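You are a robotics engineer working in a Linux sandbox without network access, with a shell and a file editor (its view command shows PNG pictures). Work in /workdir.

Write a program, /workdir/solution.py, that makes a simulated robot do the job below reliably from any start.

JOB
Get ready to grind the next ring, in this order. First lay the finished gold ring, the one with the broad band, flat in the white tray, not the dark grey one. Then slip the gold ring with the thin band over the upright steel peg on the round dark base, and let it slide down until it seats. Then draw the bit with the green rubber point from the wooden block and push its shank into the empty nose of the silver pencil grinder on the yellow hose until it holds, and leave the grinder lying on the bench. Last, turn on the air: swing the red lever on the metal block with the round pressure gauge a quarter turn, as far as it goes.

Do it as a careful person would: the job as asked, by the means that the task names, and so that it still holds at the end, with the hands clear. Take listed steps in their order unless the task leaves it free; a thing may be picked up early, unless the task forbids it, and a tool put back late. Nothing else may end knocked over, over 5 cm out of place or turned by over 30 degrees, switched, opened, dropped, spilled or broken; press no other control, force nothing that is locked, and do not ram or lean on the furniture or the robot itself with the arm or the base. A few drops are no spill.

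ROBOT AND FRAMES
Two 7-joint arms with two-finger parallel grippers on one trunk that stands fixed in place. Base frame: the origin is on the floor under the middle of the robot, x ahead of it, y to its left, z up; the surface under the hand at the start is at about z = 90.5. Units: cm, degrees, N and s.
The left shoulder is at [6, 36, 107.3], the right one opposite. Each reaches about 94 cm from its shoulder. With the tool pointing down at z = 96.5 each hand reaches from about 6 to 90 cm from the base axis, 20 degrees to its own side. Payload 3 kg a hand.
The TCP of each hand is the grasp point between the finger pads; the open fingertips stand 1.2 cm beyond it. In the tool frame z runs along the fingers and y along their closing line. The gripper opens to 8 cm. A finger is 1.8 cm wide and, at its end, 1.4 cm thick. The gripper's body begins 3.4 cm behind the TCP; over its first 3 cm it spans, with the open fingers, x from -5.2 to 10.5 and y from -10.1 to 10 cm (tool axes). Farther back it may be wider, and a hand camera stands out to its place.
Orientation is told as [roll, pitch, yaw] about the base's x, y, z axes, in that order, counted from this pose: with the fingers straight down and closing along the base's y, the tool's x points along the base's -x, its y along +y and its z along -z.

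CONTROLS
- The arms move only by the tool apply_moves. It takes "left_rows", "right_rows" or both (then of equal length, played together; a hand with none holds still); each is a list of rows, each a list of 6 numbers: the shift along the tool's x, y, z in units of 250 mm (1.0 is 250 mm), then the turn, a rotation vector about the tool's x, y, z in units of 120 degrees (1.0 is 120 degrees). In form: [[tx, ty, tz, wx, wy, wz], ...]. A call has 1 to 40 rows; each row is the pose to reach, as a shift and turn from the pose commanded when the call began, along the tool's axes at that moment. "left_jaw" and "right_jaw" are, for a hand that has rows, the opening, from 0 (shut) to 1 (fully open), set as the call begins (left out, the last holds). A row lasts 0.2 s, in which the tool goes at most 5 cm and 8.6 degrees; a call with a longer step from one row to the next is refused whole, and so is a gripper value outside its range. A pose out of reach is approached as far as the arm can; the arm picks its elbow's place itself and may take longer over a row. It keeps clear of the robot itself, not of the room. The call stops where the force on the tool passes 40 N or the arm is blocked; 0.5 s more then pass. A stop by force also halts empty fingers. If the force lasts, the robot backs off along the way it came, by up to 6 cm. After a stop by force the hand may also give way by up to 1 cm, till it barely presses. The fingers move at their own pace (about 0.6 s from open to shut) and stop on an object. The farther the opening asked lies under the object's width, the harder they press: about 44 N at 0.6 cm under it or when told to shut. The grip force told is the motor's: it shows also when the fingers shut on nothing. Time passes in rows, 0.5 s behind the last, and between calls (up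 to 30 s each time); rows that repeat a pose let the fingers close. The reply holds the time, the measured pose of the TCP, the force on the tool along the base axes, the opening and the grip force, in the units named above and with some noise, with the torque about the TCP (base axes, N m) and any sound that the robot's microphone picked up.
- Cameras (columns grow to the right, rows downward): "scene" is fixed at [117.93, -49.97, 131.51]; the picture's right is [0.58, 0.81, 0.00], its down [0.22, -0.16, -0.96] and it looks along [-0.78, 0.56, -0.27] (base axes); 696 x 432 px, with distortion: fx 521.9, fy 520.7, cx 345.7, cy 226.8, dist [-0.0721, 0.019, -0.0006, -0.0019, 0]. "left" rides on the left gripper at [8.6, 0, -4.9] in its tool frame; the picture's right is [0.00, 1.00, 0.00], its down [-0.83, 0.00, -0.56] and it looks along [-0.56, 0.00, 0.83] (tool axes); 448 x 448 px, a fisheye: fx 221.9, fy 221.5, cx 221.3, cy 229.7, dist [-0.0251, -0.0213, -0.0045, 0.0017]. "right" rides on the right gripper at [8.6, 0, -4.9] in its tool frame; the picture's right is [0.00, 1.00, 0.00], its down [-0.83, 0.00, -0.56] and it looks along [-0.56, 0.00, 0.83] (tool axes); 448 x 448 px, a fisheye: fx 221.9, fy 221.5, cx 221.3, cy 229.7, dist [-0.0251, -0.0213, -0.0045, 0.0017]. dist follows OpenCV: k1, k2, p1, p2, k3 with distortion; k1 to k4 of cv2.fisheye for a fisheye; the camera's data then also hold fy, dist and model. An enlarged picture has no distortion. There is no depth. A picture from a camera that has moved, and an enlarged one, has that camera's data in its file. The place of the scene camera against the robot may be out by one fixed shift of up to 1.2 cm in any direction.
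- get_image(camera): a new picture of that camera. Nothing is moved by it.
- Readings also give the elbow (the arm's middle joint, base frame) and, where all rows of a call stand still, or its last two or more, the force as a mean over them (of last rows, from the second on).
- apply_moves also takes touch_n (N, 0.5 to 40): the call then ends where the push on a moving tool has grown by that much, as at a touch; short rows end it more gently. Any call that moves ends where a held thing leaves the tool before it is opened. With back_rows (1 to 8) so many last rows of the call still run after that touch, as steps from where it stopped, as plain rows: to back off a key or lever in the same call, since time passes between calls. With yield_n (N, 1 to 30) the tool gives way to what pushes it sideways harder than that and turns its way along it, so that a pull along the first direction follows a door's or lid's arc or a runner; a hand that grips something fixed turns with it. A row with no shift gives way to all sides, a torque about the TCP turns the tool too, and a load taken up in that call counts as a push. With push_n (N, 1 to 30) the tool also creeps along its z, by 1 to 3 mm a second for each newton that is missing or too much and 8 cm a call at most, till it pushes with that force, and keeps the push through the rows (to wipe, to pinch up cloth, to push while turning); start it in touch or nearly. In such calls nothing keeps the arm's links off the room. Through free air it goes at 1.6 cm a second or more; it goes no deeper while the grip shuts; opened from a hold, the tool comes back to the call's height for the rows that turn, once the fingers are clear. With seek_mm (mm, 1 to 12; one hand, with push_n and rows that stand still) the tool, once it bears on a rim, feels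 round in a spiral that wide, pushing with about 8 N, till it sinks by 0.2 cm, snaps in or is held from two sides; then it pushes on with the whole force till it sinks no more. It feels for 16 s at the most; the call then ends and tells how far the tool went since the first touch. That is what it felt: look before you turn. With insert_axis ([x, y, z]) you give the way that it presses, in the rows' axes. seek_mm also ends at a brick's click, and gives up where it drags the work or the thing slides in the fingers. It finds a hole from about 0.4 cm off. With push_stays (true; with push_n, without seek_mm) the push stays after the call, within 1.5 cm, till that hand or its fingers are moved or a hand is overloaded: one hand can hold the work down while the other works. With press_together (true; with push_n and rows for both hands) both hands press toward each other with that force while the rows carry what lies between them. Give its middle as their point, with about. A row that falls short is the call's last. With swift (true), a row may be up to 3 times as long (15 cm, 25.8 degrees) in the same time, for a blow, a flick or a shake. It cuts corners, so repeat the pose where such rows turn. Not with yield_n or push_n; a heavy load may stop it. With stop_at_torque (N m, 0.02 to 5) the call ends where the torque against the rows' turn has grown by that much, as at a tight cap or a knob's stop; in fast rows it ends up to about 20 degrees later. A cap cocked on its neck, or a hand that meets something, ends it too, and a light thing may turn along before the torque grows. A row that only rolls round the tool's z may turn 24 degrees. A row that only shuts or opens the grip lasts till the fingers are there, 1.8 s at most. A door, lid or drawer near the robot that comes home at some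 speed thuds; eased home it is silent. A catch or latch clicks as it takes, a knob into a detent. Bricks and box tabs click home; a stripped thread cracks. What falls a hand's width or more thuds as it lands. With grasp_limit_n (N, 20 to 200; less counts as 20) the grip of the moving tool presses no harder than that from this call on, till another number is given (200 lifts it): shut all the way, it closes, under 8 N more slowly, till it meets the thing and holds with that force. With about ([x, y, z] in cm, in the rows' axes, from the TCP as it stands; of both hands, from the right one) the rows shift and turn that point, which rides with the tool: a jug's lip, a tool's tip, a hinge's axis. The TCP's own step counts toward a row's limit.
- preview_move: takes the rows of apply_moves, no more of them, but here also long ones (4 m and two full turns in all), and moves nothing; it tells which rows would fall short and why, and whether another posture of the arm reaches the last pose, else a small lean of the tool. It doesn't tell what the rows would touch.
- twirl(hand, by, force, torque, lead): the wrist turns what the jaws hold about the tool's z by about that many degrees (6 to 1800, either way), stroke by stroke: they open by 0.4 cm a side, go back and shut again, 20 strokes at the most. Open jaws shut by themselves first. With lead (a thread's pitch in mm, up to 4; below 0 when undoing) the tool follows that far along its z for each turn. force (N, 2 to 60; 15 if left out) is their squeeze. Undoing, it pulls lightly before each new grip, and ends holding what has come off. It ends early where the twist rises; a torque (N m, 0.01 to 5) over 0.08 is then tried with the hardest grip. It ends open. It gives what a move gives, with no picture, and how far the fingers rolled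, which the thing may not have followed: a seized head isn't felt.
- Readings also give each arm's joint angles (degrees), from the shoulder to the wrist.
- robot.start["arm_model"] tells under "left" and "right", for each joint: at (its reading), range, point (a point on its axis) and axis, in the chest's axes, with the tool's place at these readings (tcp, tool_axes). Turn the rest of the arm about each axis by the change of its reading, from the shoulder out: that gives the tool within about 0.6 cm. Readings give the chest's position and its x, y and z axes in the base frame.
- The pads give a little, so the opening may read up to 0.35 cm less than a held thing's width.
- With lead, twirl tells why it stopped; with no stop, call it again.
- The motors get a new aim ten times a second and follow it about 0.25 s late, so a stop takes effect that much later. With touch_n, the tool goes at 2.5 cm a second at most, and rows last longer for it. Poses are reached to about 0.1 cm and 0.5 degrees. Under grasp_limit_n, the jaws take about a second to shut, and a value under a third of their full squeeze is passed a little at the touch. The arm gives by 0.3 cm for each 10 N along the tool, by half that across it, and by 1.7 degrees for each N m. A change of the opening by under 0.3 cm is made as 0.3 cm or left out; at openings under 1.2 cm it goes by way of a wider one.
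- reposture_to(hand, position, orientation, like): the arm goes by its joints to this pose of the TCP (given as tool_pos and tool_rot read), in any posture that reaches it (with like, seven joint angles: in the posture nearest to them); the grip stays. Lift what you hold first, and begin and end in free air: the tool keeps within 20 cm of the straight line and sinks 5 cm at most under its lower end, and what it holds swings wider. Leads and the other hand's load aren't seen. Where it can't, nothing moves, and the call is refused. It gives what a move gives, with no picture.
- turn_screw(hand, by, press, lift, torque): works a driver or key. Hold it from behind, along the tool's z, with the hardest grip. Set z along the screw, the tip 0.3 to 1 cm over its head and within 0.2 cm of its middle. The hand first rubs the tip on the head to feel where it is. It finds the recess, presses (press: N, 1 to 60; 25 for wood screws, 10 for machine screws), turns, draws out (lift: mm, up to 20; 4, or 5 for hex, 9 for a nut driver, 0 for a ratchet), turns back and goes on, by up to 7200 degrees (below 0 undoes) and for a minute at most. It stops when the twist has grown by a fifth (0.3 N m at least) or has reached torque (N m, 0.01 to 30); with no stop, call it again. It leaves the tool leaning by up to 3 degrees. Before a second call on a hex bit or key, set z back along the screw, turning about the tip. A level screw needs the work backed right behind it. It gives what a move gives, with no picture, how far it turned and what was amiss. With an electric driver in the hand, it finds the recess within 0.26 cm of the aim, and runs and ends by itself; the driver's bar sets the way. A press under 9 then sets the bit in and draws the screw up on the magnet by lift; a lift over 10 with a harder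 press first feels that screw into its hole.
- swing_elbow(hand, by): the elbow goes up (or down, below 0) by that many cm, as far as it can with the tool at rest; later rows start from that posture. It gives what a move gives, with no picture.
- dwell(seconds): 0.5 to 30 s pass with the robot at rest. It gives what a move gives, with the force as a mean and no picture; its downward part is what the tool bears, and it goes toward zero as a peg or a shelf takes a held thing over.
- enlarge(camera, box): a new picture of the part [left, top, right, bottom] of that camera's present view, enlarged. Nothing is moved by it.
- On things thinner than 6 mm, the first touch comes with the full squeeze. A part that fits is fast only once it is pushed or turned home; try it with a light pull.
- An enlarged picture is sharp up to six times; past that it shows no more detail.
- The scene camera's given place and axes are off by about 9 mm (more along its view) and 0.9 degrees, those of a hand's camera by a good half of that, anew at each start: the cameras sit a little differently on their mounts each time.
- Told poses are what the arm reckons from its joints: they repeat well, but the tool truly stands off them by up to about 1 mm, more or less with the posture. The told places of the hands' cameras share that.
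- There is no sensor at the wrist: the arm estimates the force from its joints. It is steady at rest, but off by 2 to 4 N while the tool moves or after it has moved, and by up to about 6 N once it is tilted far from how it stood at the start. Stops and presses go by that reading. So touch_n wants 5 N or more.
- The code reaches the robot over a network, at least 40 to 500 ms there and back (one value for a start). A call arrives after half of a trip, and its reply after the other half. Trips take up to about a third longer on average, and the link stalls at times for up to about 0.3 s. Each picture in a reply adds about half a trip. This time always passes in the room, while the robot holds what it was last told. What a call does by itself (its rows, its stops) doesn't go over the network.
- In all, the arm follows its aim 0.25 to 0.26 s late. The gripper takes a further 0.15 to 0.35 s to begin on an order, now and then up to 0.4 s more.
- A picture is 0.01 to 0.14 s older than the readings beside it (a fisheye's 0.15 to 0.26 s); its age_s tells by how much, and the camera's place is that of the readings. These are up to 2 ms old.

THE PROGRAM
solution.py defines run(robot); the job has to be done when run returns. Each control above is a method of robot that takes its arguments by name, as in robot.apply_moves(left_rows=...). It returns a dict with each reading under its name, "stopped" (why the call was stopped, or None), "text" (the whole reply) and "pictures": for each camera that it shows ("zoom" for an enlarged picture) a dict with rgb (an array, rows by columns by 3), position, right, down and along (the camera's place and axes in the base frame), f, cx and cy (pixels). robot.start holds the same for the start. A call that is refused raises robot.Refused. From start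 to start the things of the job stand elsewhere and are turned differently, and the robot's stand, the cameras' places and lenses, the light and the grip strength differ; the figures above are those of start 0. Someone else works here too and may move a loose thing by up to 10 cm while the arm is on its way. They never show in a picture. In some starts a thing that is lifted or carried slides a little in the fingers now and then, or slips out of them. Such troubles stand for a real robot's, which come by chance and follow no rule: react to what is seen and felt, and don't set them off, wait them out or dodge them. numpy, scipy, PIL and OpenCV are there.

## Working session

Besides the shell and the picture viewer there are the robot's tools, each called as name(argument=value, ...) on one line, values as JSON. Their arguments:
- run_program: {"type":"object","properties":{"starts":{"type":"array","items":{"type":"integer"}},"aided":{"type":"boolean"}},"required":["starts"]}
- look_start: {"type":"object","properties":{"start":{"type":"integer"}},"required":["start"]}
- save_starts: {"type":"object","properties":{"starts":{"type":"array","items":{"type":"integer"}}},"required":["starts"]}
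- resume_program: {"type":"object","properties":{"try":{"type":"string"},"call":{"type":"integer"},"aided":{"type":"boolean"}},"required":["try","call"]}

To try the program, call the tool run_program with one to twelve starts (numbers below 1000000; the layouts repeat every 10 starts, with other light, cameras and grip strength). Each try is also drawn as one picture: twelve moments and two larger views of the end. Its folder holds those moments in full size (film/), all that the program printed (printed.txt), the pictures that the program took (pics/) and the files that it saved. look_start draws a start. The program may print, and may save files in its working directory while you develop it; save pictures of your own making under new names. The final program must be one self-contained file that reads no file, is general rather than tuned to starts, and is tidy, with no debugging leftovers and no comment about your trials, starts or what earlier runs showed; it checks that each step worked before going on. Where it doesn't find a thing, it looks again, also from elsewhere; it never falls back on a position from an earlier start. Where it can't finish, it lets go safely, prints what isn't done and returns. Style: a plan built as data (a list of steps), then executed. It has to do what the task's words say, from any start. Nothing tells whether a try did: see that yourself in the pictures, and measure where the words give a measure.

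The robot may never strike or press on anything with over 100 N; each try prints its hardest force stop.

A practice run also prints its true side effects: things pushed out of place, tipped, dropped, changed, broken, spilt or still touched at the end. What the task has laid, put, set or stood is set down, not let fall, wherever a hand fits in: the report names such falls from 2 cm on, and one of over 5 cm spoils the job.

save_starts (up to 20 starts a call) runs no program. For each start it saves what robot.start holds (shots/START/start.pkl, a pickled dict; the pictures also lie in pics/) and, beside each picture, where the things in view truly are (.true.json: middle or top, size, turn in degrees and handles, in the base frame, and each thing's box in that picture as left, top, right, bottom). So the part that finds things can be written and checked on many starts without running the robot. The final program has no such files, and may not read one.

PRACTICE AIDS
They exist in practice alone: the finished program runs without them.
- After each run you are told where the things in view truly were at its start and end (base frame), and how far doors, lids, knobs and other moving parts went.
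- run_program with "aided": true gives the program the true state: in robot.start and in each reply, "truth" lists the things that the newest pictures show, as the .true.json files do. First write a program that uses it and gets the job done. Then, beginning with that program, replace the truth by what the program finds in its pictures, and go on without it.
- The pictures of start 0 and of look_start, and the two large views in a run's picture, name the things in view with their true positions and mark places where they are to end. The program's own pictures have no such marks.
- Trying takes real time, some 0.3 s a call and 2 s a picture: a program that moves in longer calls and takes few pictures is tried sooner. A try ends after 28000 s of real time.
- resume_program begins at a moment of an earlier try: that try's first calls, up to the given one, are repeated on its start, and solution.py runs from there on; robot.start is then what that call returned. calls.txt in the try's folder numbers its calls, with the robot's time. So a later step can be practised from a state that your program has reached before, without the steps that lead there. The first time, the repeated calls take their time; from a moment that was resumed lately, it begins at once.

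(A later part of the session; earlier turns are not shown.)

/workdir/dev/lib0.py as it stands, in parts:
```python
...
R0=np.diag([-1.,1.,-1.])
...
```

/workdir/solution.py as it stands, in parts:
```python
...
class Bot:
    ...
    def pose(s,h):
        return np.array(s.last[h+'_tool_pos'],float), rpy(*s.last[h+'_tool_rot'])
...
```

```bash
cd /workdir; mkdir -p src; cat > src/10_view.py <<'E'
# ---------------------------------------------------------------- geometry

UP = np.array([0.0, 0.0, 1.0])
FINGERS_DOWN = np.diag([-1.0, 1.0, -1.0])


def unit(v):
    v = np.asarray(v, float)
    return v / np.linalg.norm(v, axis=-1, keepdims=True)


def spin(axis, degrees):
    return Rotation.from_rotvec(unit(axis) * degrees, degrees=True).as_matrix()


def facing(yaw=0.0, lean=0.0, roll=0.0):
    """Tool axes with the fingers leaning `lean` degrees towards the heading `yaw`."""
    return Rotation.from_euler("xyz", [roll, -lean, yaw], degrees=True).as_matrix() @ FINGERS_DOWN


def heading(v):
    return float(np.degrees(np.arctan2(v[1], v[0])))


def along(yaw):
    return np.array([np.cos(np.radians(yaw)), np.sin(np.radians(yaw)), 0.0])


def wrap(degrees, period=360.0):
    return (degrees + period / 2) % period - period / 2


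def angle_between(a, b):
    return float(np.degrees(np.arccos(np.clip(unit(a) @ unit(b), -1, 1))))


def across(axis):
    """Two unit vectors square to `axis` and to each other."""
    a = unit(np.cross(axis, UP if abs(axis[2]) < 0.9 else [1.0, 0.0, 0.0]))
    return a, np.cross(axis, a)


def at_height(point, z):
    return np.array([point[0], point[1], z], float)


def apart(a, b):
    """Distance on the bench's plan."""
    return float(np.hypot(a[0] - b[0], a[1] - b[1]))


# ---------------------------------------------------------------- pictures

class View:
    """A picture with its camera; `mount` corrects the camera's told place and axes."""

    def __init__(self, picture, mount=None):
        self.picture = picture
        self.rgb = picture["rgb"]
        self.focal = np.array([picture["f"], picture.get("fy", picture["f"])], float)
        self.middle = np.array([picture["cx"], picture["cy"]], float)
        self.fisheye = picture["dist"] if picture.get("model") == "fisheye" else None
        told = np.array([picture[k] for k in ("right", "down", "along")], float)
        mount = np.zeros(6) if mount is None else mount
        self.eye = np.array(picture["position"], float) + mount[:3] @ told
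        self.axes = Rotation.from_rotvec(mount[3:], degrees=True).as_matrix() @ told

    def _stretch(self, angle):
        return np.polyval([*self.fisheye[::-1], 1.0], angle * angle)

    def project(self, points):
        local = (np.asarray(points, float) - self.eye) @ self.axes.T
        if self.fisheye is None:
            return local[..., :2] / np.maximum(local[..., 2:], 1e-6) * self.focal + self.middle
        side = np.maximum(np.hypot(local[..., 0], local[..., 1]), 1e-9)
        angle = np.minimum(np.arctan2(side, local[..., 2]), 1.4)
        return local[..., :2] * (angle * self._stretch(angle) / side)[..., None] * self.focal + self.middle

    def rays(self, pixels):
        flat = (np.asarray(pixels, float) - self.middle) / self.focal
        if self.fisheye is None:
            return unit(np.concatenate([flat, np.ones_like(flat[..., :1])], -1) @ self.axes)
        bent = np.maximum(np.linalg.norm(flat, axis=-1, keepdims=True), 1e-9)
        angle = bent
        for _ in range(10):
            angle = bent / self._stretch(angle)
        return np.concatenate([flat * np.sin(angle) / bent, np.cos(angle)], -1) @ self.axes

    def on_level(self, pixels, z):
        """Where the rays through these pixels meet the level plane at height z."""
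        rays = self.rays(pixels)
        return self.eye + rays * (z - self.eye[2]) / np.minimum(rays[..., 2:], -1e-3)

    def shows(self, pixels, margin=2):
        """Whether pixels lie in the picture; in a whole fisheye, also clear of the hand's own parts."""
        u, v = pixels[..., 0], pixels[..., 1]
        rows, columns = self.rgb.shape[:2]
        inside = (u >= margin) & (u < columns - margin) & (v >= margin) & (v < rows - margin)
        if self.fisheye is not None:
            radius = np.linalg.norm((pixels - self.middle) / self.focal, axis=-1)
            inside &= (radius < 0.97) & (v < self.middle[1] + 0.2 * self.focal[1])
        return inside

    def sample(self, points):
        """Colours at an array of points in the room, and which of them the picture shows."""
        pixels = self.project(points).astype(np.float32)
        colours = cv2.remap(self.rgb, pixels[..., 0], pixels[..., 1], cv2.INTER_CUBIC, borderMode=cv2.BORDER_REPLICATE)
        return colours, self.shows(pixels)


class Plan:
    """A level grid at height z, on which pictures are laid out as if seen from straight above."""

    def __init__(self, middle, half, cell, z):
        self.cell, self.z = cell, z
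        half = np.broadcast_to(half, 2)
        self.corner = np.array(middle[:2], float) - half
        self.shape = tuple(int(round(2 * h / cell)) + 1 for h in half)
        rows, columns = np.indices(self.shape)
        self.points = self.point(np.stack([columns, rows], -1))

    def point(self, pixels):
        xy = self.corner + np.asarray(pixels, float)[..., ::-1] * self.cell
        return np.concatenate([xy, np.full_like(xy[..., :1], self.z)], -1)

    def pixel(self, points):
        return ((np.asarray(points, float)[..., :2] - self.corner) / self.cell)[..., ::-1]

    def draw(self, view):
        return view.sample(self.points)


def blur(image, sigma):
    return cv2.GaussianBlur(np.asarray(image, np.float32), (0, 0), sigma)


def disc(radius):
    size = 2 * int(round(radius)) + 1
    return cv2.getStructuringElement(cv2.MORPH_ELLIPSE, (size, size))


def shrunk(mask, radius):
    return cv2.erode(mask.astype(np.uint8), disc(radius), borderValue=0) > 0


def grown(mask, radius):
    return cv2.dilate(mask.astype(np.uint8), disc(radius)) > 0


def log_grey(rgb):
    return np.log(rgb.astype(np.float32).mean(-1) + 12)


E
cat > src/20_calib.py <<'E'
# ---------------------------------------------------------------- where a hand's camera really sits

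def texture(plan, view):
    colours, shown = plan.draw(view)
    grey = log_grey(colours)
    return np.clip(blur(grey, 1.0) - blur(grey, 6.0), -0.12, 0.12), shown


def matched_marks(plan, views, reach):
    """Marks on the bench that several views share: rows of (mark, view, pixel column, pixel row)."""
    half = 14
    layers = [texture(plan, view) for view in views]
    usable = [shrunk(shown, half + reach + 2) for _, shown in layers]
    rows, mark = [], 0
    for first, (layer, _) in enumerate(layers):
        corners = cv2.goodFeaturesToTrack(layer, 120, 0.003, 14, mask=usable[first].astype(np.uint8), blockSize=11)
        for u, v in ([] if corners is None else corners[:, 0].astype(int)):
            patch = layer[v - half:v + half + 1, u - half:u + half + 1]
            seen = [(first, np.array([u, v], float))]
            for other, (image, _) in enumerate(layers):
                wide = half + reach
                window = image[max(v - wide, 0):v + wide + 1, max(u - wide, 0):u + wide + 1]
                if other == first or not usable[other][v, u] or window.shape != (2 * wide + 1,) * 2:
                    continue
                score = cv2.matchTemplate(window, patch, cv2.TM_CCOEFF_NORMED)
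                j, i = np.unravel_index(score.argmax(), score.shape)
                if score[j, i] > 0.8 and 0 < i < 2 * reach and 0 < j < 2 * reach:
                    offset = [i + peak_offset(score[j, i - 1:i + 2]), j + peak_offset(score[j - 1:j + 2, i])]
                    seen.append((other, np.array([u, v]) + offset - reach))
            if len(seen) > 2:
                rows += [(mark, k, *views[k].project(plan.point(pixel))) for k, pixel in seen]
                mark += 1
    return np.array(rows).reshape(-1, 4)


def peak_offset(three):
    bend = three[0] - 2 * three[1] + three[2]
    return 0.5 * (three[0] - three[2]) / bend if bend < 0 else 0.0


def fit_mount(pictures, middle):
    """The camera's shift and turn on its mount, and the bench's height, that make all pictures agree."""
    guess = np.r_[np.zeros(6), BENCH_Z]
    prior, spread = guess.copy(), np.array([0.5, 0.5, 0.5, 0.6, 0.6, 0.6, 0.3])
    for reach in (20, 6):
        plan = Plan(middle, 26.0, 0.1, guess[6])
        rows = matched_marks(plan, [View(p, guess[:6]) for p in pictures], reach)
        if len(rows) < 60:
            return None
        marks, owners = rows[:, 0].astype(int), rows[:, 1].astype(int)
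        counts = np.bincount(marks)

        def misses(x):
            spots = np.zeros((len(rows), 2))
            for k, picture in enumerate(pictures):
                spots[owners == k] = View(picture, x[:6]).on_level(rows[owners == k, 2:], x[6])[:, :2]
            means = np.stack([np.bincount(marks, spots[:, i]) / counts for i in (0, 1)], -1)
            return np.r_[(spots - means[marks]).ravel() / 0.03, (x - prior) / spread]

        for scale in (10.0, 3.0, 1.0):
            guess = least_squares(misses, guess, loss="cauchy", f_scale=scale).x
    return guess[:6], float(guess[6]), float(np.median(np.abs(misses(guess))) * 0.03)


E
cat > src/00_head.py <<'E'
import cv2
import numpy as np
from scipy.optimize import least_squares, minimize
from scipy.spatial.transform import Rotation

BENCH_Z = 90.5

E
cat > dev/t_cal.py <<'E'
import glob,pickle,time
exec(''.join(open(f).read() for f in sorted(glob.glob('src/[0-2]*.py'))))
out={}
tiles=[]
for s in (0,1,2,3,7,8):
    log=pickle.load(open(f'runs/004_start{s}/log.pkl','rb'))
    row=[]
    for h,mid in (('left',(52,20)),('right',(52,-10))):
        pics=[r['pictures'][h] for t,r in log if t=='cal' and h in r['pictures']]
        t0=time.time(); m,z,e=fit_mount(pics,mid); out[s,h]=(m,z)
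        sub=[pics[i] for i in ((1,3,4,5,6) if h=='left' else (0,2,3,4,5))]
        m2,z2,e2=fit_mount(sub,mid)
        print(s,h,m.round(3),round(z,3),round(e,3),round(time.time()-t0,1),'| sub diff',(m2-m).round(2),round(z2,2))
        # shut fingers seen in the tool's x=0.9 plane
        i=[k for k,(t,r) in enumerate(log) if t=='shut' and h in r['pictures']][0]
        r=log[i+1][1]; v=View(r['pictures']['zoom'],m); rr=log[i][1]
        p=np.array(rr[h+'_tool_pos']);R=Rotation.from_euler('xyz',rr[h+'_tool_rot'],degrees=True).as_matrix()@FINGERS_DOWN
        zz,yy=np.mgrid[2:-2:-0.0125,-1.5:1.5:0.0125]
        im,_=v.sample(p+np.stack([0*zz+0.9,yy,zz],-1)@R.T); im=cv2.convertScaleAbs(im,alpha=1.6)
        im[:,120,0]=255; im[160,:,0]=255; im[64,:,1]=255
        row.append(im)
    tiles.append(np.vstack(row))
cv2.imwrite('v/a.png',np.hstack(tiles)[...,::-1])
pickle.dump(out,open('dev/cal004.pkl','wb'))
E
python3 dev/t_cal.py
```

```text
0 left [-0.001  0.06  -0.096 -0.019 -0.096  0.417] 90.544 0.019 4.9 | sub diff [-0.    0.04 -0.01 -0.01 -0.    0.05] 90.72Traceback (most recent call last):
  File "/workdir/dev/t_cal.py", line 17, in <module>
    p=np.array(rr[h+'_tool_pos']);R=Rotation.from_euler('xyz',rr[h+'_tool_rot'],degrees=True).as_matrix()@FINGERS_DOWN
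               ~~^^^^^^^^^^^^^^^
KeyError: 'left_tool_pos'
```

View /workdir/v/a.png

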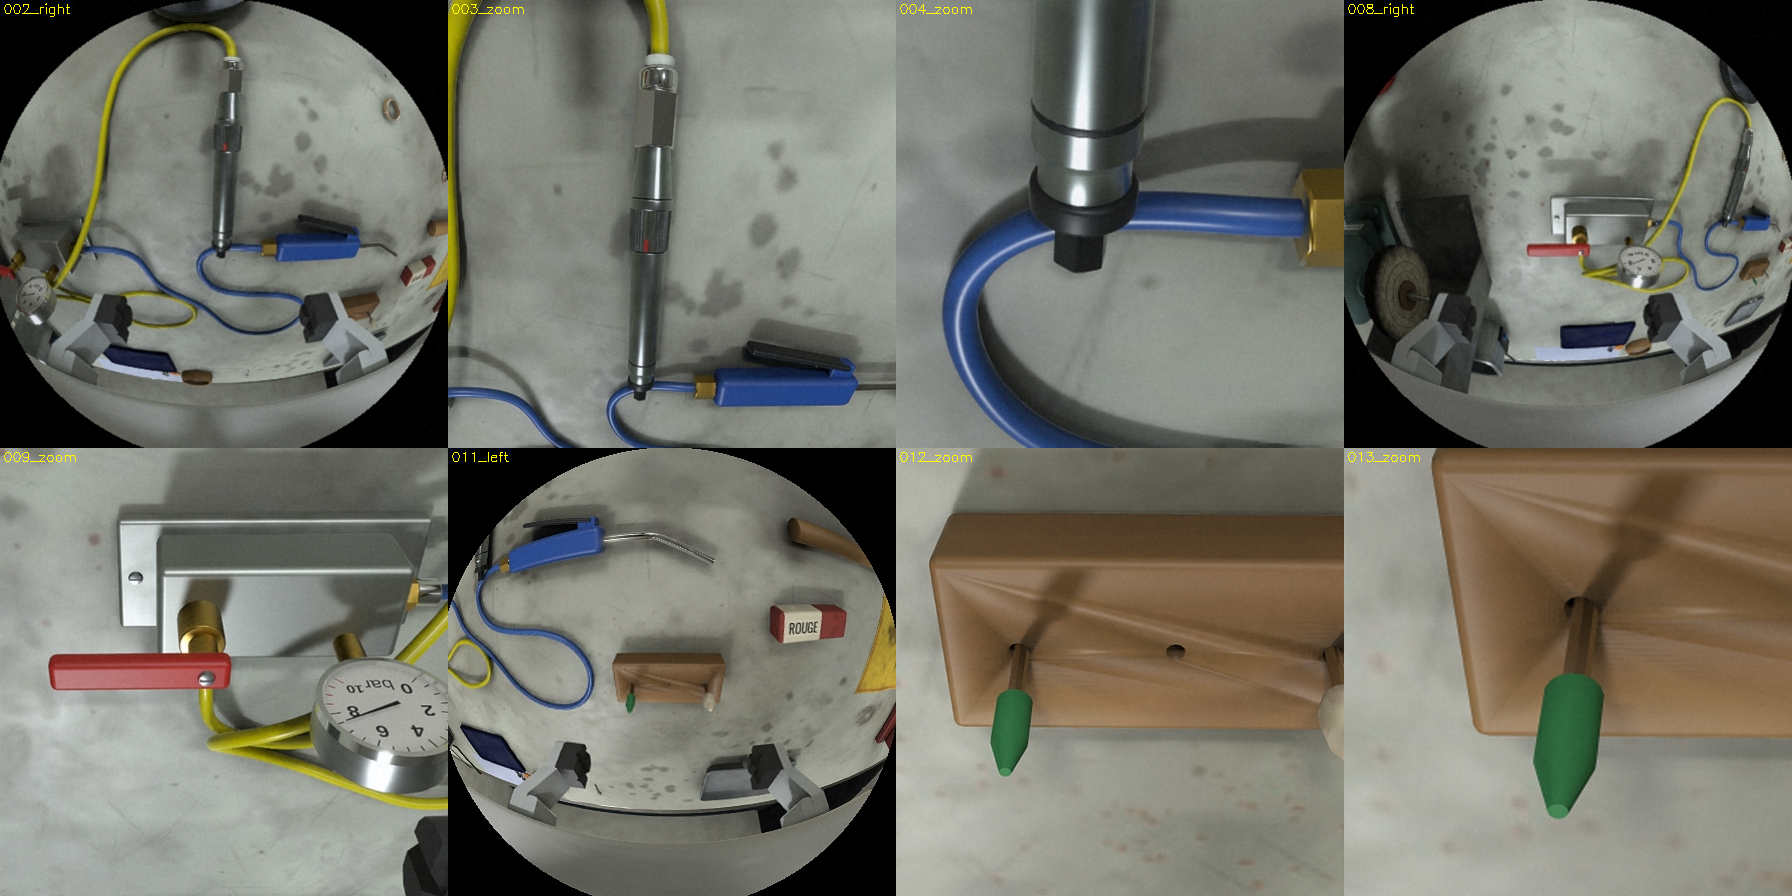

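```bash
cd /workdir; python3 - <<'E'
import re
s=open('dev/t_cal.py').read()
s=s.replace("""p=np.array(rr[h+'_tool_pos']);R=Rotation.from_euler('xyz',rr[h+'_tool_rot'],degrees=True).as_matrix()@FINGERS_DOWN""",
"""st=log[0][1]; v0=View(st['pictures'][h]); R0=Rotation.from_euler('xyz',st[h+'_tool_rot'],degrees=True).as_matrix()@FINGERS_DOWN
        v1=View(r['pictures']['zoom']); R=v1.axes.T@v0.axes@R0; p=v1.eye+v1.axes.T@v0.axes@(np.array(st[h+'_tool_pos'])-v0.eye)
        print('     cam in tool',(R0.T@(v0.eye-st[h+'_tool_pos'])).round(2),(v0.axes@R0).round(3).tolist(), list(rr.keys()) if s==0 else '')""")
open('dev/t_cal.py','w').write(s)
E
python3 dev/t_cal.py
```

```text
0 left [-0.001  0.06  -0.096 -0.019 -0.096  0.417] 90.544 0.019 5.0 | sub diff [-0.    0.04 -0.01 -0.01 -0.    0.05] 90.72
     cam in tool [ 8.64 -0.09 -4.89] [[0.001, 1.0, 0.001], [-0.827, 0.002, -0.562], [-0.562, -0.0, 0.827]] ['stopped', 'text', 'taken', 'truth', 'pictures']
0 right [ 0.187  0.231  0.637  0.426 -0.92  -0.398] 90.645 0.036 4.3 | sub diff [ 0.   -0.08 -0.03  0.09  0.04 -0.07] 90.59
     cam in tool [ 8.54  0.03 -4.98] [[0.0, 1.0, 0.002], [-0.827, 0.001, -0.562], [-0.562, -0.001, 0.827]] ['stopped', 'text', 'taken', 'truth', 'pictures']
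1 left [ 0.123  0.706 -0.656  0.008  0.194  0.555] 90.493 0.02 5.1 | sub diff [-0.04  0.04 -0.03 -0.08 -0.08 -0.07] 90.5
     cam in tool [ 8.6   0.07 -4.86] [[0.001, 1.0, -0.002], [-0.828, -0.0, -0.56], [-0.56, 0.002, 0.828]] 
1 right [-0.173  0.245 -0.503 -0.169  0.486  0.246] 90.618 0.023 4.0 | sub diff [-0.06  0.06 -0.   -0.09 -0.11 -0.09] 90.69
     cam in tool [ 8.65 -0.   -4.96] [[0.001, 1.0, -0.002], [-0.828, -0.0, -0.561], [-0.561, 0.002, 0.828]] 
2 left [ 0.65  -0.095 -0.245  0.397 -0.344 -0.24 ] 90.527 0.027 4.6 | sub diff [-0.01  0.1  -0.06 -0.14 -0.07  0.1 ] 90.57
     cam in tool [ 8.5   0.04 -4.89] [[0.001, 1.0, 0.0], [-0.827, 0.001, -0.562], [-0.563, 0.0, 0.827]] 
2 right [-0.048 -0.502 -0.134 -0.084 -0.307 -0.253] 90.578 0.028 3.7 | sub diff [-0.05  0.02 -0.    0.03 -0.07 -0.08] 90.64
     cam in tool [ 8.63  0.01 -4.99] [[0.001, 1.0, -0.0], [-0.827, 0.001, -0.562], [-0.562, 0.001, 0.827]] 
3 left [ 0.103  0.506  0.526  0.397 -0.256 -0.054] 90.559 0.035 4.9 | sub diff [-0.02  0.02 -0.01 -0.06 -0.06  0.05] 90.56
     cam in tool [ 8.6   0.08 -4.9 ] [[0.001, 1.0, 0.001], [-0.827, 0.001, -0.563], [-0.563, -0.001, 0.827]] 
3 right [-0.035 -0.063  0.086  0.129 -0.076 -0.168] 90.662 0.025 3.8 | sub diff [-0.03  0.03 -0.01 -0.04 -0.11  0.04] 90.75
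     cam in tool [ 8.63 -0.04 -4.96] [[-0.0, 1.0, 0.0], [-0.826, -0.0, -0.563], [-0.563, -0.0, 0.826]] 
7 left [ 0.124  0.295  0.338  0.202  0.462 -0.529] 90.518 0.032 4.9 | sub diff [ 0.01 -0.   -0.    0.01 -0.03  0.15] 90.6
     cam in tool [ 8.63 -0.07 -4.92] [[-0.001, 1.0, 0.0], [-0.827, -0.001, -0.562], [-0.562, -0.001, 0.827]] 
7 right [-0.124 -0.033 -0.113  0.206 -0.175 -0.061] 90.744 0.027 3.8 | sub diff [ 0.02  0.05 -0.02 -0.04  0.04 -0.03] 90.86
     cam in tool [ 8.56 -0.01 -4.98] [[-0.0, 1.0, -0.0], [-0.827, -0.0, -0.563], [-0.563, 0.0, 0.827]] 
8 left [ 0.345  0.326  0.474  0.18  -0.71  -0.237] 90.586 0.033 4.9 | sub diff [ 0.01  0.01 -0.02  0.07 -0.01  0.12] 90.74
     cam in tool [ 8.54  0.05 -4.9 ] [[0.0, 1.0, 0.001], [-0.826, 0.0, -0.563], [-0.563, -0.0, 0.826]] 
8 right [ 0.04   0.083 -0.466 -0.066  0.488 -0.058] 90.788 0.035 4.2 | sub diff [ 0.05  0.09 -0.03 -0.18  0.09  0.04] 90.81
     cam in tool [ 8.64 -0.02 -4.98] [[0.001, 1.0, 0.001], [-0.826, 0.001, -0.563], [-0.563, -0.0, 0.826]] 
```

View /workdir/v/a.png

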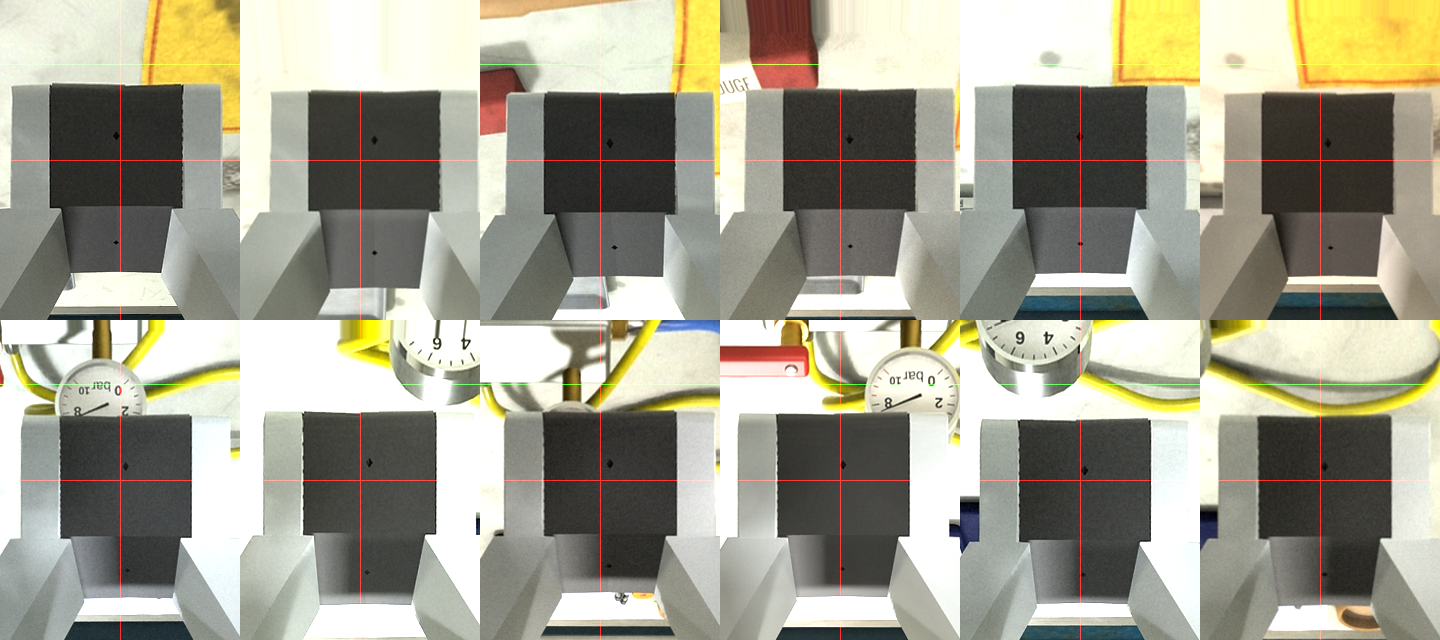

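```bash
cd /workdir; cat > dev/t2.py <<'E'
import glob,pickle,time,re
exec(''.join(open(f).read() for f in sorted(glob.glob('src/[0-2]*.py'))))
np.set_printoptions(suppress=True,linewidth=200)
for s in (0,1):
    log=pickle.load(open(f'runs/004_start{s}/log.pkl','rb'))
    L=[l for l in open(f'runs/004_start{s}/printed.txt') if l.startswith(('left','right'))][1:]
    pics=[r for t,r in log if t=='cal']
    print(pics[0]['text'],pics[0]['taken'])
    for l,r in zip(L,pics):
        h=l.split()[0]; a=[eval(x) for x in re.findall(r'\[.*?\]',l)]
        R=Rotation.from_euler('xyz',a[2],degrees=True).as_matrix()@FINGERS_DOWN; v=View(r['pictures'][h])
        N=np.array([[0,1,0],[-0.8272,0,-0.5618],[-0.5618,0,0.8272]])
        print(h,a[0],np.round(a[2]),(R.T@(v.eye-a[1])).round(2),Rotation.from_matrix((v.axes@R).T@N).as_rotvec(degrees=True).round(2))
E
python3 dev/t2.py
```

```text
taken 
left [48, 42, 108] [0. 0. 0.] [ 8.62 -0.12 -4.91] [ 0.07 -0.02 -0.06]
left [48, 22, 108] [0. 0. 0.] [ 8.6  -0.11 -4.91] [ 0.08 -0.04 -0.05]
left [48, 2, 108] [0. 0. 0.] [ 8.62 -0.13 -4.92] [ 0.09 -0.03 -0.07]
left [52, 15, 107] [  0.  -0. -70.] [ 8.52 -0.07 -4.87] [ 0.07 -0.12 -0.07]
left [52, 25, 107] [-0. -0. 70.] [ 8.72 -0.01 -4.94] [-0.06  0.08  0.02]
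left [52, 20, 106] [ 0. 22.  0.] [ 8.62 -0.07 -4.91] [ 0.14  0.02 -0.02]
left [56, 20, 106] [  0. -22.  -0.] [ 8.59 -0.11 -4.9 ] [ 0.04 -0.01 -0.09]
left [52, 15, 106] [-22.   0.  -0.] [ 8.59 -0.08 -4.89] [ 0.07 -0.03 -0.1 ]
left [52, 25, 106] [22.  0.  0.] [ 8.61 -0.11 -4.93] [0.06 0.08 0.01]
left [68, 15, 108] [ 0.  0. -0.] [ 8.63 -0.09 -4.89] [ 0.07  0.   -0.06]
right [50, -10, 108] [0. 0. 0.] [ 8.6   0.03 -5.  ] [0.08 0.03 0.  ]
right [60, -12, 108] [ 0.  0. -0.] [ 8.59  0.02 -4.99] [ 0.08 -0.01 -0.1 ]
right [52, -15, 107] [  0.   0. -60.] [ 8.6   0.06 -4.98] [ 0.1  -0.12 -0.11]
right [52, -5, 107] [ 0.  0. 70.] [ 8.56 -0.01 -5.01] [-0.06  0.08 -0.06]
right [52, -10, 106] [-0. 22. -0.] [ 8.58  0.03 -5.01] [ 0.08  0.02 -0.09]
right [56, -10, 106] [  0. -22.   0.] [ 8.51  0.01 -4.94] [ 0.08 -0.01 -0.06]
right [52, -15, 106] [-22.  -0.  -0.] [ 8.56 -0.   -5.02] [ 0.09 -0.03 -0.09]
right [52, -5, 106] [22.  0. -0.] [ 8.56  0.08 -4.99] [ 0.09  0.07 -0.08]
taken 
left [48, 42, 108] [0. 0. 0.] [ 8.58  0.07 -4.87] [-0.13  0.12 -0.06]
left [48, 22, 108] [0. 0. 0.] [ 8.61  0.09 -4.88] [-0.13  0.1  -0.07]
left [48, 2, 108] [0. 0. 0.] [ 8.62  0.09 -4.88] [-0.06  0.1   0.04]
left [52, 15, 107] [ -0.  -0. -70.] [ 8.7   0.09 -4.89] [ 0.07  0.17 -0.  ]
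left [52, 25, 107] [ 0. -0. 70.] [ 8.61 -0.02 -4.87] [-0.12 -0.14 -0.03]
left [52, 20, 106] [ 0. 22.  0.] [ 8.63  0.07 -4.86] [-0.05  0.08 -0.09]
left [56, 20, 106] [ -0. -22.   0.] [ 8.6   0.08 -4.84] [-0.12  0.03  0.05]
left [52, 15, 106] [-22.  -0.  -0.] [ 8.6   0.08 -4.88] [-0.17  0.08 -0.09]
left [52, 25, 106] [22.  0. -0.] [ 8.63  0.08 -4.82] [-0.14  0.06  0.03]
left [68, 15, 108] [0. 0. 0.] [ 8.6   0.11 -4.85] [-0.09  0.07 -0.02]
right [50, -10, 108] [0. 0. 0.] [ 8.62  0.01 -4.96] [-0.07  0.04 -0.02]
right [60, -12, 108] [0. 0. 0.] [ 8.65  0.01 -4.98] [-0.09  0.01 -0.03]
right [52, -15, 107] [  0.  -0. -60.] [ 8.63 -0.02 -4.98] [ 0.04  0.06 -0.07]
right [52, -5, 107] [ 0.  0. 70.] [ 8.61  0.01 -5.02] [-0.12 -0.08  0.01]
right [52, -10, 106] [ 0. 22. -0.] [ 8.68 -0.01 -4.96] [-0.09  0.09 -0.09]
right [56, -10, 106] [  0. -22.   0.] [ 8.61 -0.02 -4.98] [-0.07  0.07  0.06]
right [52, -15, 106] [-22.   0.  -0.] [ 8.62 -0.02 -4.99] [-0.09  0.1  -0.02]
right [52, -5, 106] [22. -0.  0.] [ 8.65  0.04 -4.99] [-0.16  0.11  0.03]
```

```bash
cd /workdir; cat > dev/t3.py <<'E'
import glob,pickle,time,re
exec(''.join(open(f).read() for f in sorted(glob.glob('src/[0-2]*.py'))))
np.set_printoptions(suppress=True,linewidth=200)
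A=[]
for s in range(20):
    st=pickle.load(open(f'shots/{s}/start.pkl','rb'))
    for h in ('left','right'):
        R=Rotation.from_euler('xyz',st[h+'_tool_rot'],degrees=True).as_matrix()@FINGERS_DOWN; v=View(st['pictures'][h]); M=v.axes@R
        A.append([*(R.T@(v.eye-st[h+'_tool_pos'])),np.degrees(np.arctan2(-M[2,0],M[2,2])),*v.focal,*v.middle,st['pictures'][h]['dist'][0]])
A=np.array(A); print(A.mean(0).round(3),A.std(0).round(3),A.min(0),A.max(0),sep='\n')
log=pickle.load(open('runs/003_start0/log.pkl','rb'))
last=None
for t,r in log:
    k=list(r['pictures'])[0]
    if k!='zoom': last=r['pictures'][k]; continue
    z=r['pictures']['zoom']
    if np.linalg.norm(z['position']-last['position'])>1: continue
    vz,vf=View(z),View(last)
    uv=np.stack(np.meshgrid(np.arange(448),np.arange(448)),-1)
    im,_=vf.sample(vz.eye+vz.rays(uv)*20)
    a=blur(log_grey(im),z['f']/250); b=blur(log_grey(z['rgb']),z['f']/200)
    W=np.eye(2,3,dtype=np.float32); cc,W=cv2.findTransformECC(a,b,W,cv2.MOTION_TRANSLATION)
    print(z['f'],round(cc,3),'shift in fisheye px',(W[:,2]*222/z['f']).round(2),(vz.eye-vf.eye).round(3))
E
python3 dev/t3.py
```

```text
[  8.594  -0.     -4.928  34.212 221.9   221.5   221.3   229.7    -0.025]
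[0.067 0.053 0.068 0.051 0.    0.    0.    0.    0.   ]
[  8.32996986  -0.10345499  -5.02496505  34.07147223 221.9        221.5        221.3        229.7         -0.0251    ]
[  8.69847328   0.09172023  -4.61        34.31936928 221.9        221.5        221.3        229.7         -0.0251    ]
291.9 0.983 shift in fisheye px [ 1.24 -0.56] [ 0.01  0.   -0.01]
1195.7 0.911 shift in fisheye px [ 1.63 -0.26] [ 0.01  0.   -0.01]
633.2 0.969 shift in fisheye px [1.33 0.7 ] [0.   0.01 0.02]
941.8 0.936 shift in fisheye px [0.57 0.37] [ 0.   -0.01  0.  ]
1565.7 0.979 shift in fisheye px [0.78 0.49] [ 0.   -0.01  0.  ]
467.5 0.927 shift in fisheye px [ 0.11 -0.14] [-0.01 -0.01 -0.01]
1290.2 0.933 shift in fisheye px [ 0.72 -0.17] [0. 0. 0.]
1304.2 0.659 shift in fisheye px [ 1.1  -0.16] [ 0.   -0.02  0.  ]
575.4 0.933 shift in fisheye px [0.58 0.52] [-0.01  0.01  0.  ]
```

```bash
cd /workdir; cat > dev/t3.py <<'E'
import glob,pickle,time,re
exec(''.join(open(f).read() for f in sorted(glob.glob('src/[0-2]*.py'))))
np.set_printoptions(suppress=True,linewidth=200)
def field(z,last,n=3):
    vz,vf=View(z),View(last)
    uv=np.stack(np.meshgrid(np.arange(448),np.arange(448)),-1)
    im,_=vz.sample(vf.eye+vf.rays(uv)*1e3)
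    zb=dict(z,rgb=blur(z['rgb'],z['f']/300)); im,ok=View(zb).sample(vf.eye+vf.rays(uv)*1e3)
    a=blur(log_grey(im),.7); b=blur(log_grey(last['rgb']),.7); a-=blur(a,4); b-=blur(b,4)
    ok=shrunk(ok&(vf.rays(uv)@vz.axes[2]>0.2),14)
    out=[]
    for u,v in cv2.goodFeaturesToTrack(a,n,0.01,25,mask=ok.astype(np.uint8),blockSize=11)[:,0].astype(int):
        sc=cv2.matchTemplate(b[v-14:v+15,u-14:u+15],a[v-10:v+11,u-10:u+11],cv2.TM_CCOEFF_NORMED); j,i=np.unravel_index(sc.argmax(),sc.shape)
        if sc.max()>.85 and 0<i<8 and 0<j<8: out.append((u,v,i-4+peak_offset(sc[j,i-1:i+2]),j-4+peak_offset(sc[j-1:j+2,i])))
    return ' '.join('(%d,%d):%.1f,%.1f'%o for o in out)
for run in ['003_start0','004_start0','004_start1','004_start2']:
  log=pickle.load(open(f'runs/{run}/log.pkl','rb')); print(run)
  for t,r in log:
    k=list(r['pictures'])[0]
    if k!='zoom': last=r['pictures'][k]; h=k; continue
    z=r['pictures']['zoom']
    if np.linalg.norm(z['position']-last['position'])>1: continue
    try: print(' ',h,z['f'],z['cx'],z['cy'],field(z,last,6))
    except Exception as e: pass
E
python3 dev/t3.py
```

```text
003_start0
  right 291.9 190.9 363.2 (221,254):-1.1,0.0 (347,235):-1.6,0.2 (230,93):-1.6,1.6 (235,63):-1.6,1.6 (230,120):-1.7,1.2
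  right 1195.7 179.5 119.1 (222,254):-1.5,-0.3
  right 633.2 156.1 164.0 (228,240):-1.4,-0.6 (188,249):-1.3,-0.5 (225,202):-1.4,0.3
  left 941.8 281.1 171.3 (222,236):-1.3,-0.7 (173,208):-0.9,-0.0 (195,266):-0.9,-0.6
  left 1565.7 499.5 109.2 
  left 467.5 635.2 633.9 (102,107):-0.5,0.0 (130,113):-0.2,-0.1 (92,130):-0.7,0.4 (58,139):-0.3,0.3 (122,62):0.1,0.3 (127,87):-0.7,0.0
  left 1290.2 225.8 380.7 
  left 1304.2 219.3 314.1 
  left 575.4 221.3 441.7 (240,216):-0.3,-0.8 (219,185):-0.8,-0.8 (246,181):-0.3,-1.2 (187,136):-1.1,0.6
004_start0
  left 218.9 469.1 -21.5 (88,320):-0.4,0.0 (66,339):-0.2,-0.2 (44,296):-0.2,0.2 (18,293):-0.3,0.0 (134,300):-0.2,-0.1 (135,328):-0.4,-0.4
  left 222.6 -29.5 -29.5 (330,377):-0.2,-0.2 (423,309):-0.1,-0.2 (307,337):-0.3,-0.3 (298,365):-0.3,-0.1 (405,329):-0.1,-0.2 (375,339):-0.1,-0.1
  left 724.4 229.2 -167.7 (237,305):-0.7,-0.6 (204,305):-0.3,-0.8 (233,343):-0.6,-0.2 (205,331):-0.3,-0.9 (198,361):-0.8,-0.4 (176,336):-0.8,0.4
  right 218.9 469.1 -21.5 (101,381):0.1,-0.0 (171,310):-0.3,-0.2 (44,355):-0.1,-0.4 (132,336):-0.4,0.1 (164,382):-0.6,-0.1 (105,298):-0.5,-0.4
  right 222.6 -29.5 -29.5 (351,312):-0.2,-0.3 (290,351):-0.3,-0.3 (324,350):-0.3,-0.2 (375,288):-0.3,-0.3 (308,299):-0.5,-0.5 (307,331):-0.3,-0.2
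  right 724.4 229.2 -167.7 (231,304):-0.9,-0.5 (198,303):-0.3,-0.6 (196,359):-0.8,-0.4 (197,331):-0.4,-0.7 (235,334):-0.8,-0.7 (236,359):-0.6,-0.3
004_start1
  left 218.9 469.1 -21.5 (63,328):-0.2,-0.1 (47,280):-0.0,0.2 (95,302):-0.8,-0.0 (138,313):-0.3,-0.4 (18,280):-0.3,0.2 (136,285):-0.2,-0.3
  left 222.6 -29.5 -29.5 (333,348):-0.4,-0.3 (380,340):-0.2,-0.5 (308,360):-0.5,-0.4 (430,280):0.0,0.1 (424,305):0.1,-0.1 (305,287):-0.4,-0.3
  left 724.4 229.2 -167.7 (205,312):-0.5,-1.0 (236,312):-0.7,-0.8 (243,361):-0.8,-0.5 (224,338):-1.2,-0.5 (193,351):-0.9,-0.5 (173,321):-1.1,0.9
  right 218.9 469.1 -21.5 (27,332):-0.1,-0.4 (183,370):-0.4,-0.2 (151,299):-0.3,-0.3 (116,286):-0.7,0.8 (119,366):-0.3,-0.0
  right 222.6 -29.5 -29.5 (351,311):-0.1,-0.2 (297,345):-0.3,-0.3 (330,349):-0.1,-0.2 (384,273):-0.2,-0.3 (302,305):-0.3,-0.3 (326,293):-0.1,-0.3
  right 724.4 229.2 -167.7 (263,319):-0.6,0.0 (244,299):-0.8,-0.6 (212,300):-0.6,-0.5 (205,360):-0.7,-0.4 (256,363):-0.4,-0.4 (243,339):-0.5,0.2
004_start2
  left 218.9 469.1 -21.5 (51,309):0.0,0.1 (126,328):-0.3,-0.3 (25,305):-0.3,0.2 (84,319):-0.6,-0.1 (107,296):-0.4,0.0 (136,305):-0.2,-0.1
  left 222.6 -29.5 -29.5 (318,378):-0.4,-0.4 (412,317):-0.0,-0.3 (372,360):-0.2,-0.4 (296,363):-0.2,-0.2 (392,335):-0.1,-0.3 (293,337):-0.4,-0.3
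  left 724.4 229.2 -167.7 (222,306):-0.9,-0.4 (191,305):-0.4,-0.5 (221,343):-0.6,-0.7 (184,361):-0.5,-0.6 (233,367):-0.4,-0.4 (242,325):-0.7,-0.5
  right 218.9 469.1 -21.5 (169,386):-0.6,0.0 (181,329):-0.3,0.1 (143,348):-0.3,0.1 (179,297):-0.3,-0.1 (122,311):-0.3,-0.5 (119,385):0.2,0.1
  right 222.6 -29.5 -29.5 (346,322):-0.1,-0.1 (291,356):-0.1,-0.1 (319,353):-0.3,-0.2 (307,302):-0.2,-0.3 (370,300):-0.2,-0.2
  right 724.4 229.2 -167.7 (183,307):-0.7,-0.4 (243,313):-0.7,0.2 (209,339):-0.6,-0.9 (204,364):-0.3,-0.6
```

```bash
cd /workdir; cat > src/15_hand.py <<'E'
# ---------------------------------------------------------------- the hands

CAMERA_PLACE = np.array([8.6, 0.0, -4.9])
CAMERA_AXES = np.array([[0.0, 1.0, 0.0], [-0.827, 0.0, -0.5622], [-0.5622, 0.0, 0.827]])


class Setback(Exception):
    """A step didn't work out this time."""


class Hand:
    """One arm with its gripper and camera. Poses are kept in the frame of that camera's pictures."""

    def __init__(self, robot, side, readings):
        self.robot, self.side, self.readings = robot, side, readings
        self.lens = robot.start["pictures"][side]
        self.mount = np.zeros(6)
        self.agree_with(self.lens)

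    def reading(self, name):
        return np.array(self.readings[f"{self.side}_{name}"], float)

    def told_axes(self):
        return Rotation.from_euler("xyz", self.reading("tool_rot"), degrees=True).as_matrix() @ FINGERS_DOWN

    def agree_with(self, picture):
        told = View(picture)
        axes = Rotation.from_matrix(told.axes.T @ CAMERA_AXES).as_matrix()
        self.shift = told.eye - axes @ CAMERA_PLACE - self.reading("tool_pos")
        self.twist = axes @ self.told_axes().T

    @property
    def place(self):
        return self.reading("tool_pos") + self.shift

    @property
    def axes(self):
        return self.twist @ self.told_axes()

    @property
    def width(self):
        return float(self.reading("width"))

    @property
    def force(self):
        return self.reading("wrist_force")

    def to_tool(self, points):
        return (np.asarray(points, float) - self.place) @ self.axes

    def from_tool(self, points):
        return self.place + np.asarray(points, float) @ self.axes.T

    def rows(self, poses, stride=4.0, turn=7.5):
        """Rows through these (place, axes) poses; axes of None stay as they are."""
        rows, place, axes = [], self.place, self.axes
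        for goal, goal_axes in poses:
            goal_axes = axes if goal_axes is None else goal_axes
            swing = Rotation.from_matrix(axes.T @ goal_axes).as_rotvec(degrees=True)
            count = int(max(1, np.ceil(np.linalg.norm(goal - place) / stride), np.ceil(np.linalg.norm(swing) / turn)))
            for part in np.arange(1, count + 1) / count:
                turned = Rotation.from_matrix(self.axes.T @ axes) * Rotation.from_rotvec(swing * part, degrees=True)
                shift = self.to_tool(place + (goal - place) * part)
                rows.append([*(shift / 25).tolist(), *(turned.as_rotvec(degrees=True) / 120).tolist()])
            place, axes = np.asarray(goal, float), goal_axes
        return rows

    def play(self, rows, opening=None, **options):
        options[f"{self.side}_rows"] = rows
        if opening is not None:
            options[f"{self.side}_jaw"] = opening / 8
        reply = self.robot.apply_moves(**options)
        self.readings.update(reply)
        return reply

    def move(self, place, axes=None, stride=4.0, turn=7.5, opening=None, **options):
        """A straight move; returns why it stopped early, if it did."""
        while True:
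            rows = self.rows([(np.asarray(place, float), axes)], stride, turn)
            stopped = self.play(rows[:38] + rows[:38][-1:], opening, **options)["stopped"]
            if stopped or len(rows) <= 38:
                return stopped

    def grip(self, opening, **options):
        self.play([[0.0] * 6] * 3, opening, **options)

    def take_picture(self, box=None):
        if box is None:
            picture = self.robot.get_image(camera=self.side)["pictures"][self.side]
        else:
            picture = self.robot.enlarge(camera=self.side, box=box)["pictures"]["zoom"]
        self.agree_with(picture)
        return View(picture, self.mount)

    def camera(self, place=None, axes=None):
        """The whole fisheye's geometry with the tool at this pose."""
        place, axes = (self.place, self.axes) if place is None else (place, axes)
        right, down, ahead = CAMERA_AXES @ axes.T
        return View({**self.lens, "position": place + axes @ CAMERA_PLACE, "right": right, "down": down, "along": ahead},
                    self.mount)

    def look(self, point, radius):
        """An enlarged picture of what lies within `radius` of a point."""
        camera = self.camera()
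        size = camera.rgb.shape[0]
        half = int(np.clip(camera.focal[0] * np.arctan2(radius, np.linalg.norm(point - camera.eye)), 24, 125))
        u, v = np.clip(np.round(camera.project(point)), half, size - half).astype(int).tolist()
        return self.take_picture([u - half, v - half, u + half, v + half])


E
cat > dev/dbg.py <<'E'
import pickle
class Spy:
    """dev only: records calls and replies"""
    def __init__(s,robot): s._r=robot; s.start=robot.start; s.Refused=robot.Refused; s.log=[('start',{},robot.start)]; s.truth={}; s.f=open('dbg.txt','w'); s._t(robot.start)
    def _t(s,rep):
        for t in rep.get('truth') or []: s.truth[t['name']+('.top' if 'top' in t else '')]=t
    def __getattr__(s,n):
        def call(**kw):
            rep=getattr(s._r,n)(**kw); s.log.append((n,kw,rep)); s._t(rep)
            if n not in('get_image','enlarge','preview_move'):
                hs=[h for h in('left','right') if h+'_rows' in kw or kw.get('hand')==h] or ['left','right']
                s.say(len(s.log)-1,n,{k:(v if 'rows' not in k or k=='back_rows' else len(v)) for k,v in kw.items()},*[f"{rep[h+'_tool_pos']} {rep[h+'_tool_rot']} F{rep[h+'_wrist_force']} w{rep[h+'_width']} g{rep[h+'_gripper_force']}" for h in hs],rep['stopped'] or '',rep.get('sound',''),'t',rep['time_s'])
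            else: s.say(len(s.log)-1,n,kw if n!='preview_move' else rep['text'][:300])
            return rep
        return call
    def say(s,*a): print(*a,file=s.f,flush=True)
    def save(s): pickle.dump(s.log,open('log.pkl','wb'))
def run(robot):
    spy=Spy(robot)
    np.set_printoptions(suppress=True,precision=3,linewidth=200)
    try: run0(spy)
    finally: spy.save()
E
cat > dev/e3.py <<'E'
def run0(robot):
    rd=dict(robot.start); L=Hand(robot,'left',rd); R=Hand(robot,'right',rd); T=robot.truth; say=robot.say
    def scene(P,half=60):
        v=robot.start['pictures']['scene']; u,w=View(v).project(np.array(P,float)); robot.enlarge(camera='scene',box=[int(u-half*1.6),int(w-half),int(u+half*1.6),int(w+half)])
    A=facing(-20,22)
    head=np.array([81.2,9.1,94.9])
    L.move(head+[-3,1,8],A,opening=2.5); L.move(head+[0,0,3.5]); L.look(head,3); say(T['green rubber point'])
    L.move(head); L.move(head); L.look(head,3); scene(head,36)
    L.grip(0); L.look(head,3); say(T['green rubber point']);scene(head,36)
    L.move(head+[0.2,0,3],stride=0.5); L.look(L.place-UP,3); say(T['green rubber point']);scene(head,36)
    s_tool=A.T@np.array([-np.sin(np.radians(4)),0,-1.]); s_tool[1]=0; s_tool=unit(s_tool)
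    L.move([70,22,108]); L.look(L.place-UP,3)
    g=np.array([63.2,-5.22,91.6]); G=facing(-2.3,1.7)
    R.move(g+[0,0,12],G,opening=3.4); R.move(g+[0,0,3]); R.move(g+[0,0,.1],stride=1); R.grip(0); R.look(g+[3,0,0],6)
    R.move(g+[0,0,6],stride=1.5); R.look(R.place+[3,0,0],6); robot.get_image(camera='scene'); say(T['pencil air grinder'],T['knurled throttle collar'])
    eps=35; G2=facing(90,eps); d=-G2[:,0]; g2=np.array([61,-3,102.])
    R.move(g2,G2,stride=1.5,turn=5); robot.get_image(camera='scene'); say(T['pencil air grinder'],T['knurled throttle collar'],rd['right_joint angles'])
    nose=g2+d*6.8
    th=np.degrees(np.arctan2(s_tool[0],s_tool[2])); B=spin([1,0,0],-(90-eps))@facing(0,th)
    L.move(nose+d*10,B); say(rd['left_joint angles']); L.move(nose+d*5,stride=1); say(rd['left_joint angles'])
    robot.get_image(camera='scene'); scene(nose+d,36)
    L.take_picture(); R.take_picture(); L.look(nose+d,3); R.look(nose+d,3)
    say(T['pencil air grinder'],T['knurled throttle collar'],T['green rubber point'])
E
cat > dev/mk.sh <<'E'
#!/bin/bash
# dev build: library + experiment + spy
cd /workdir; cat src/[0-8]*.py "$@" dev/dbg.py > solution.py
E
chmod +x dev/mk.sh; dev/mk.sh dev/e3.py
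```

```text
(no output)
```

run_program(starts=[0], aided=true)

```text
start 0: the program ran to its end; ended at 39 s after 33 calls; force stops 0; side effects: rubber bit tipped; grinder was pushed out of place; grinder is still touched; rubber bit is still touched; picture: runs/005_start0/film.png
truly, at the start (base frame, cm): broad cast ring middle [56.2, 8.3, 90.8], turned -55.0 degrees; white ring tray top [50.7, 46.3, 90.8], turned 179.0 degrees; rough ring middle [60.1, 21.9, 90.7], turned -97.0 degrees; steel ring peg top [48.2, -7.0, 94.4], turned 179.0 degrees; pencil air grinder middle [62.5, -5.2, 91.5], turned 79.0 degrees; red air cock middle [69.0, -28.8, 96.7], turned to 0.0 degrees (shut 0.0, open 90.0); steel ring peg middle [48.2, -7.0, 94.7], turned 179.0 degrees; knurled throttle collar middle [60.2, -5.1, 91.4], turned to 0.0 degrees (shut 0.0, open 90.0); wooden ring stick middle [66.8, 31.0, 91.6], turned 94.0 degrees; yellow grinder hose middle [71.6, -17.0, 91.9]; cotton polishing mop middle [71.0, -45.6, 102.0], turned to 0.0 degrees (shut 0.0, open 360.0); red rouge bar middle [75.0, 24.0, 91.6], turned 100.0 degrees
truly, at the end (base frame, cm): broad cast ring middle [56.2, 8.3, 90.8], turned -55.0 degrees; white ring tray top [50.7, 46.3, 90.8], turned 179.0 degrees; rough ring middle [60.1, 21.9, 90.7], turned -97.0 degrees; steel ring peg top [48.2, -7.0, 94.4], turned 179.0 degrees; pencil air grinder middle [61.0, -3.3, 101.4], turned 110.0 degrees; red air cock middle [69.0, -28.8, 96.7], turned to 0.0 degrees (shut 0.0, open 90.0); green rubber point middle [60.9, 5.6, 107.8], turned 127.0 degrees; knurled throttle collar middle [61.0, -5.2, 100.0], turned to 0.0 degrees (shut 0.0, open 90.0); blow gun trigger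 middle [67.2, 3.7, 91.4], turned to -0.0 degrees (shut 0.0, open 14.0); blue blow gun middle [69.6, 6.5, 91.4], turned 90.0 degrees; steel ring peg middle [48.2, -7.0, 94.7], turned 179.0 degrees; blue blow gun hose middle [76.8, -4.8, 91.0]; yellow grinder hose middle [77.1, -17.3, 93.7]; white felt bob middle [80.9, 15.1, 93.5], turned 92.0 degrees; wooden bit block middle [81.1, 12.2, 91.5], turned 91.0 degrees; red rouge bar middle [75.0, 24.0, 91.6], turned 100.0 degrees
truly, parts that move: red air cock turns from 0 (shut) to 90 (open) degrees: 0 at the start, 0 to 0 on the way, 0 at the end; knurled throttle collar turns from 0 (shut) to 90 (open) degrees: 0 at the start, 0 to 0 on the way, 0 at the end; cotton polishing mop turns from 0 (shut) to 360 (open) degrees: 0 at the start, 0 to 0 on the way, 0 at the end; blow gun trigger turns from 0 (shut) to 14 (open) degrees: -0 at the start, -0 to -0 on the way, -0 at the end
```

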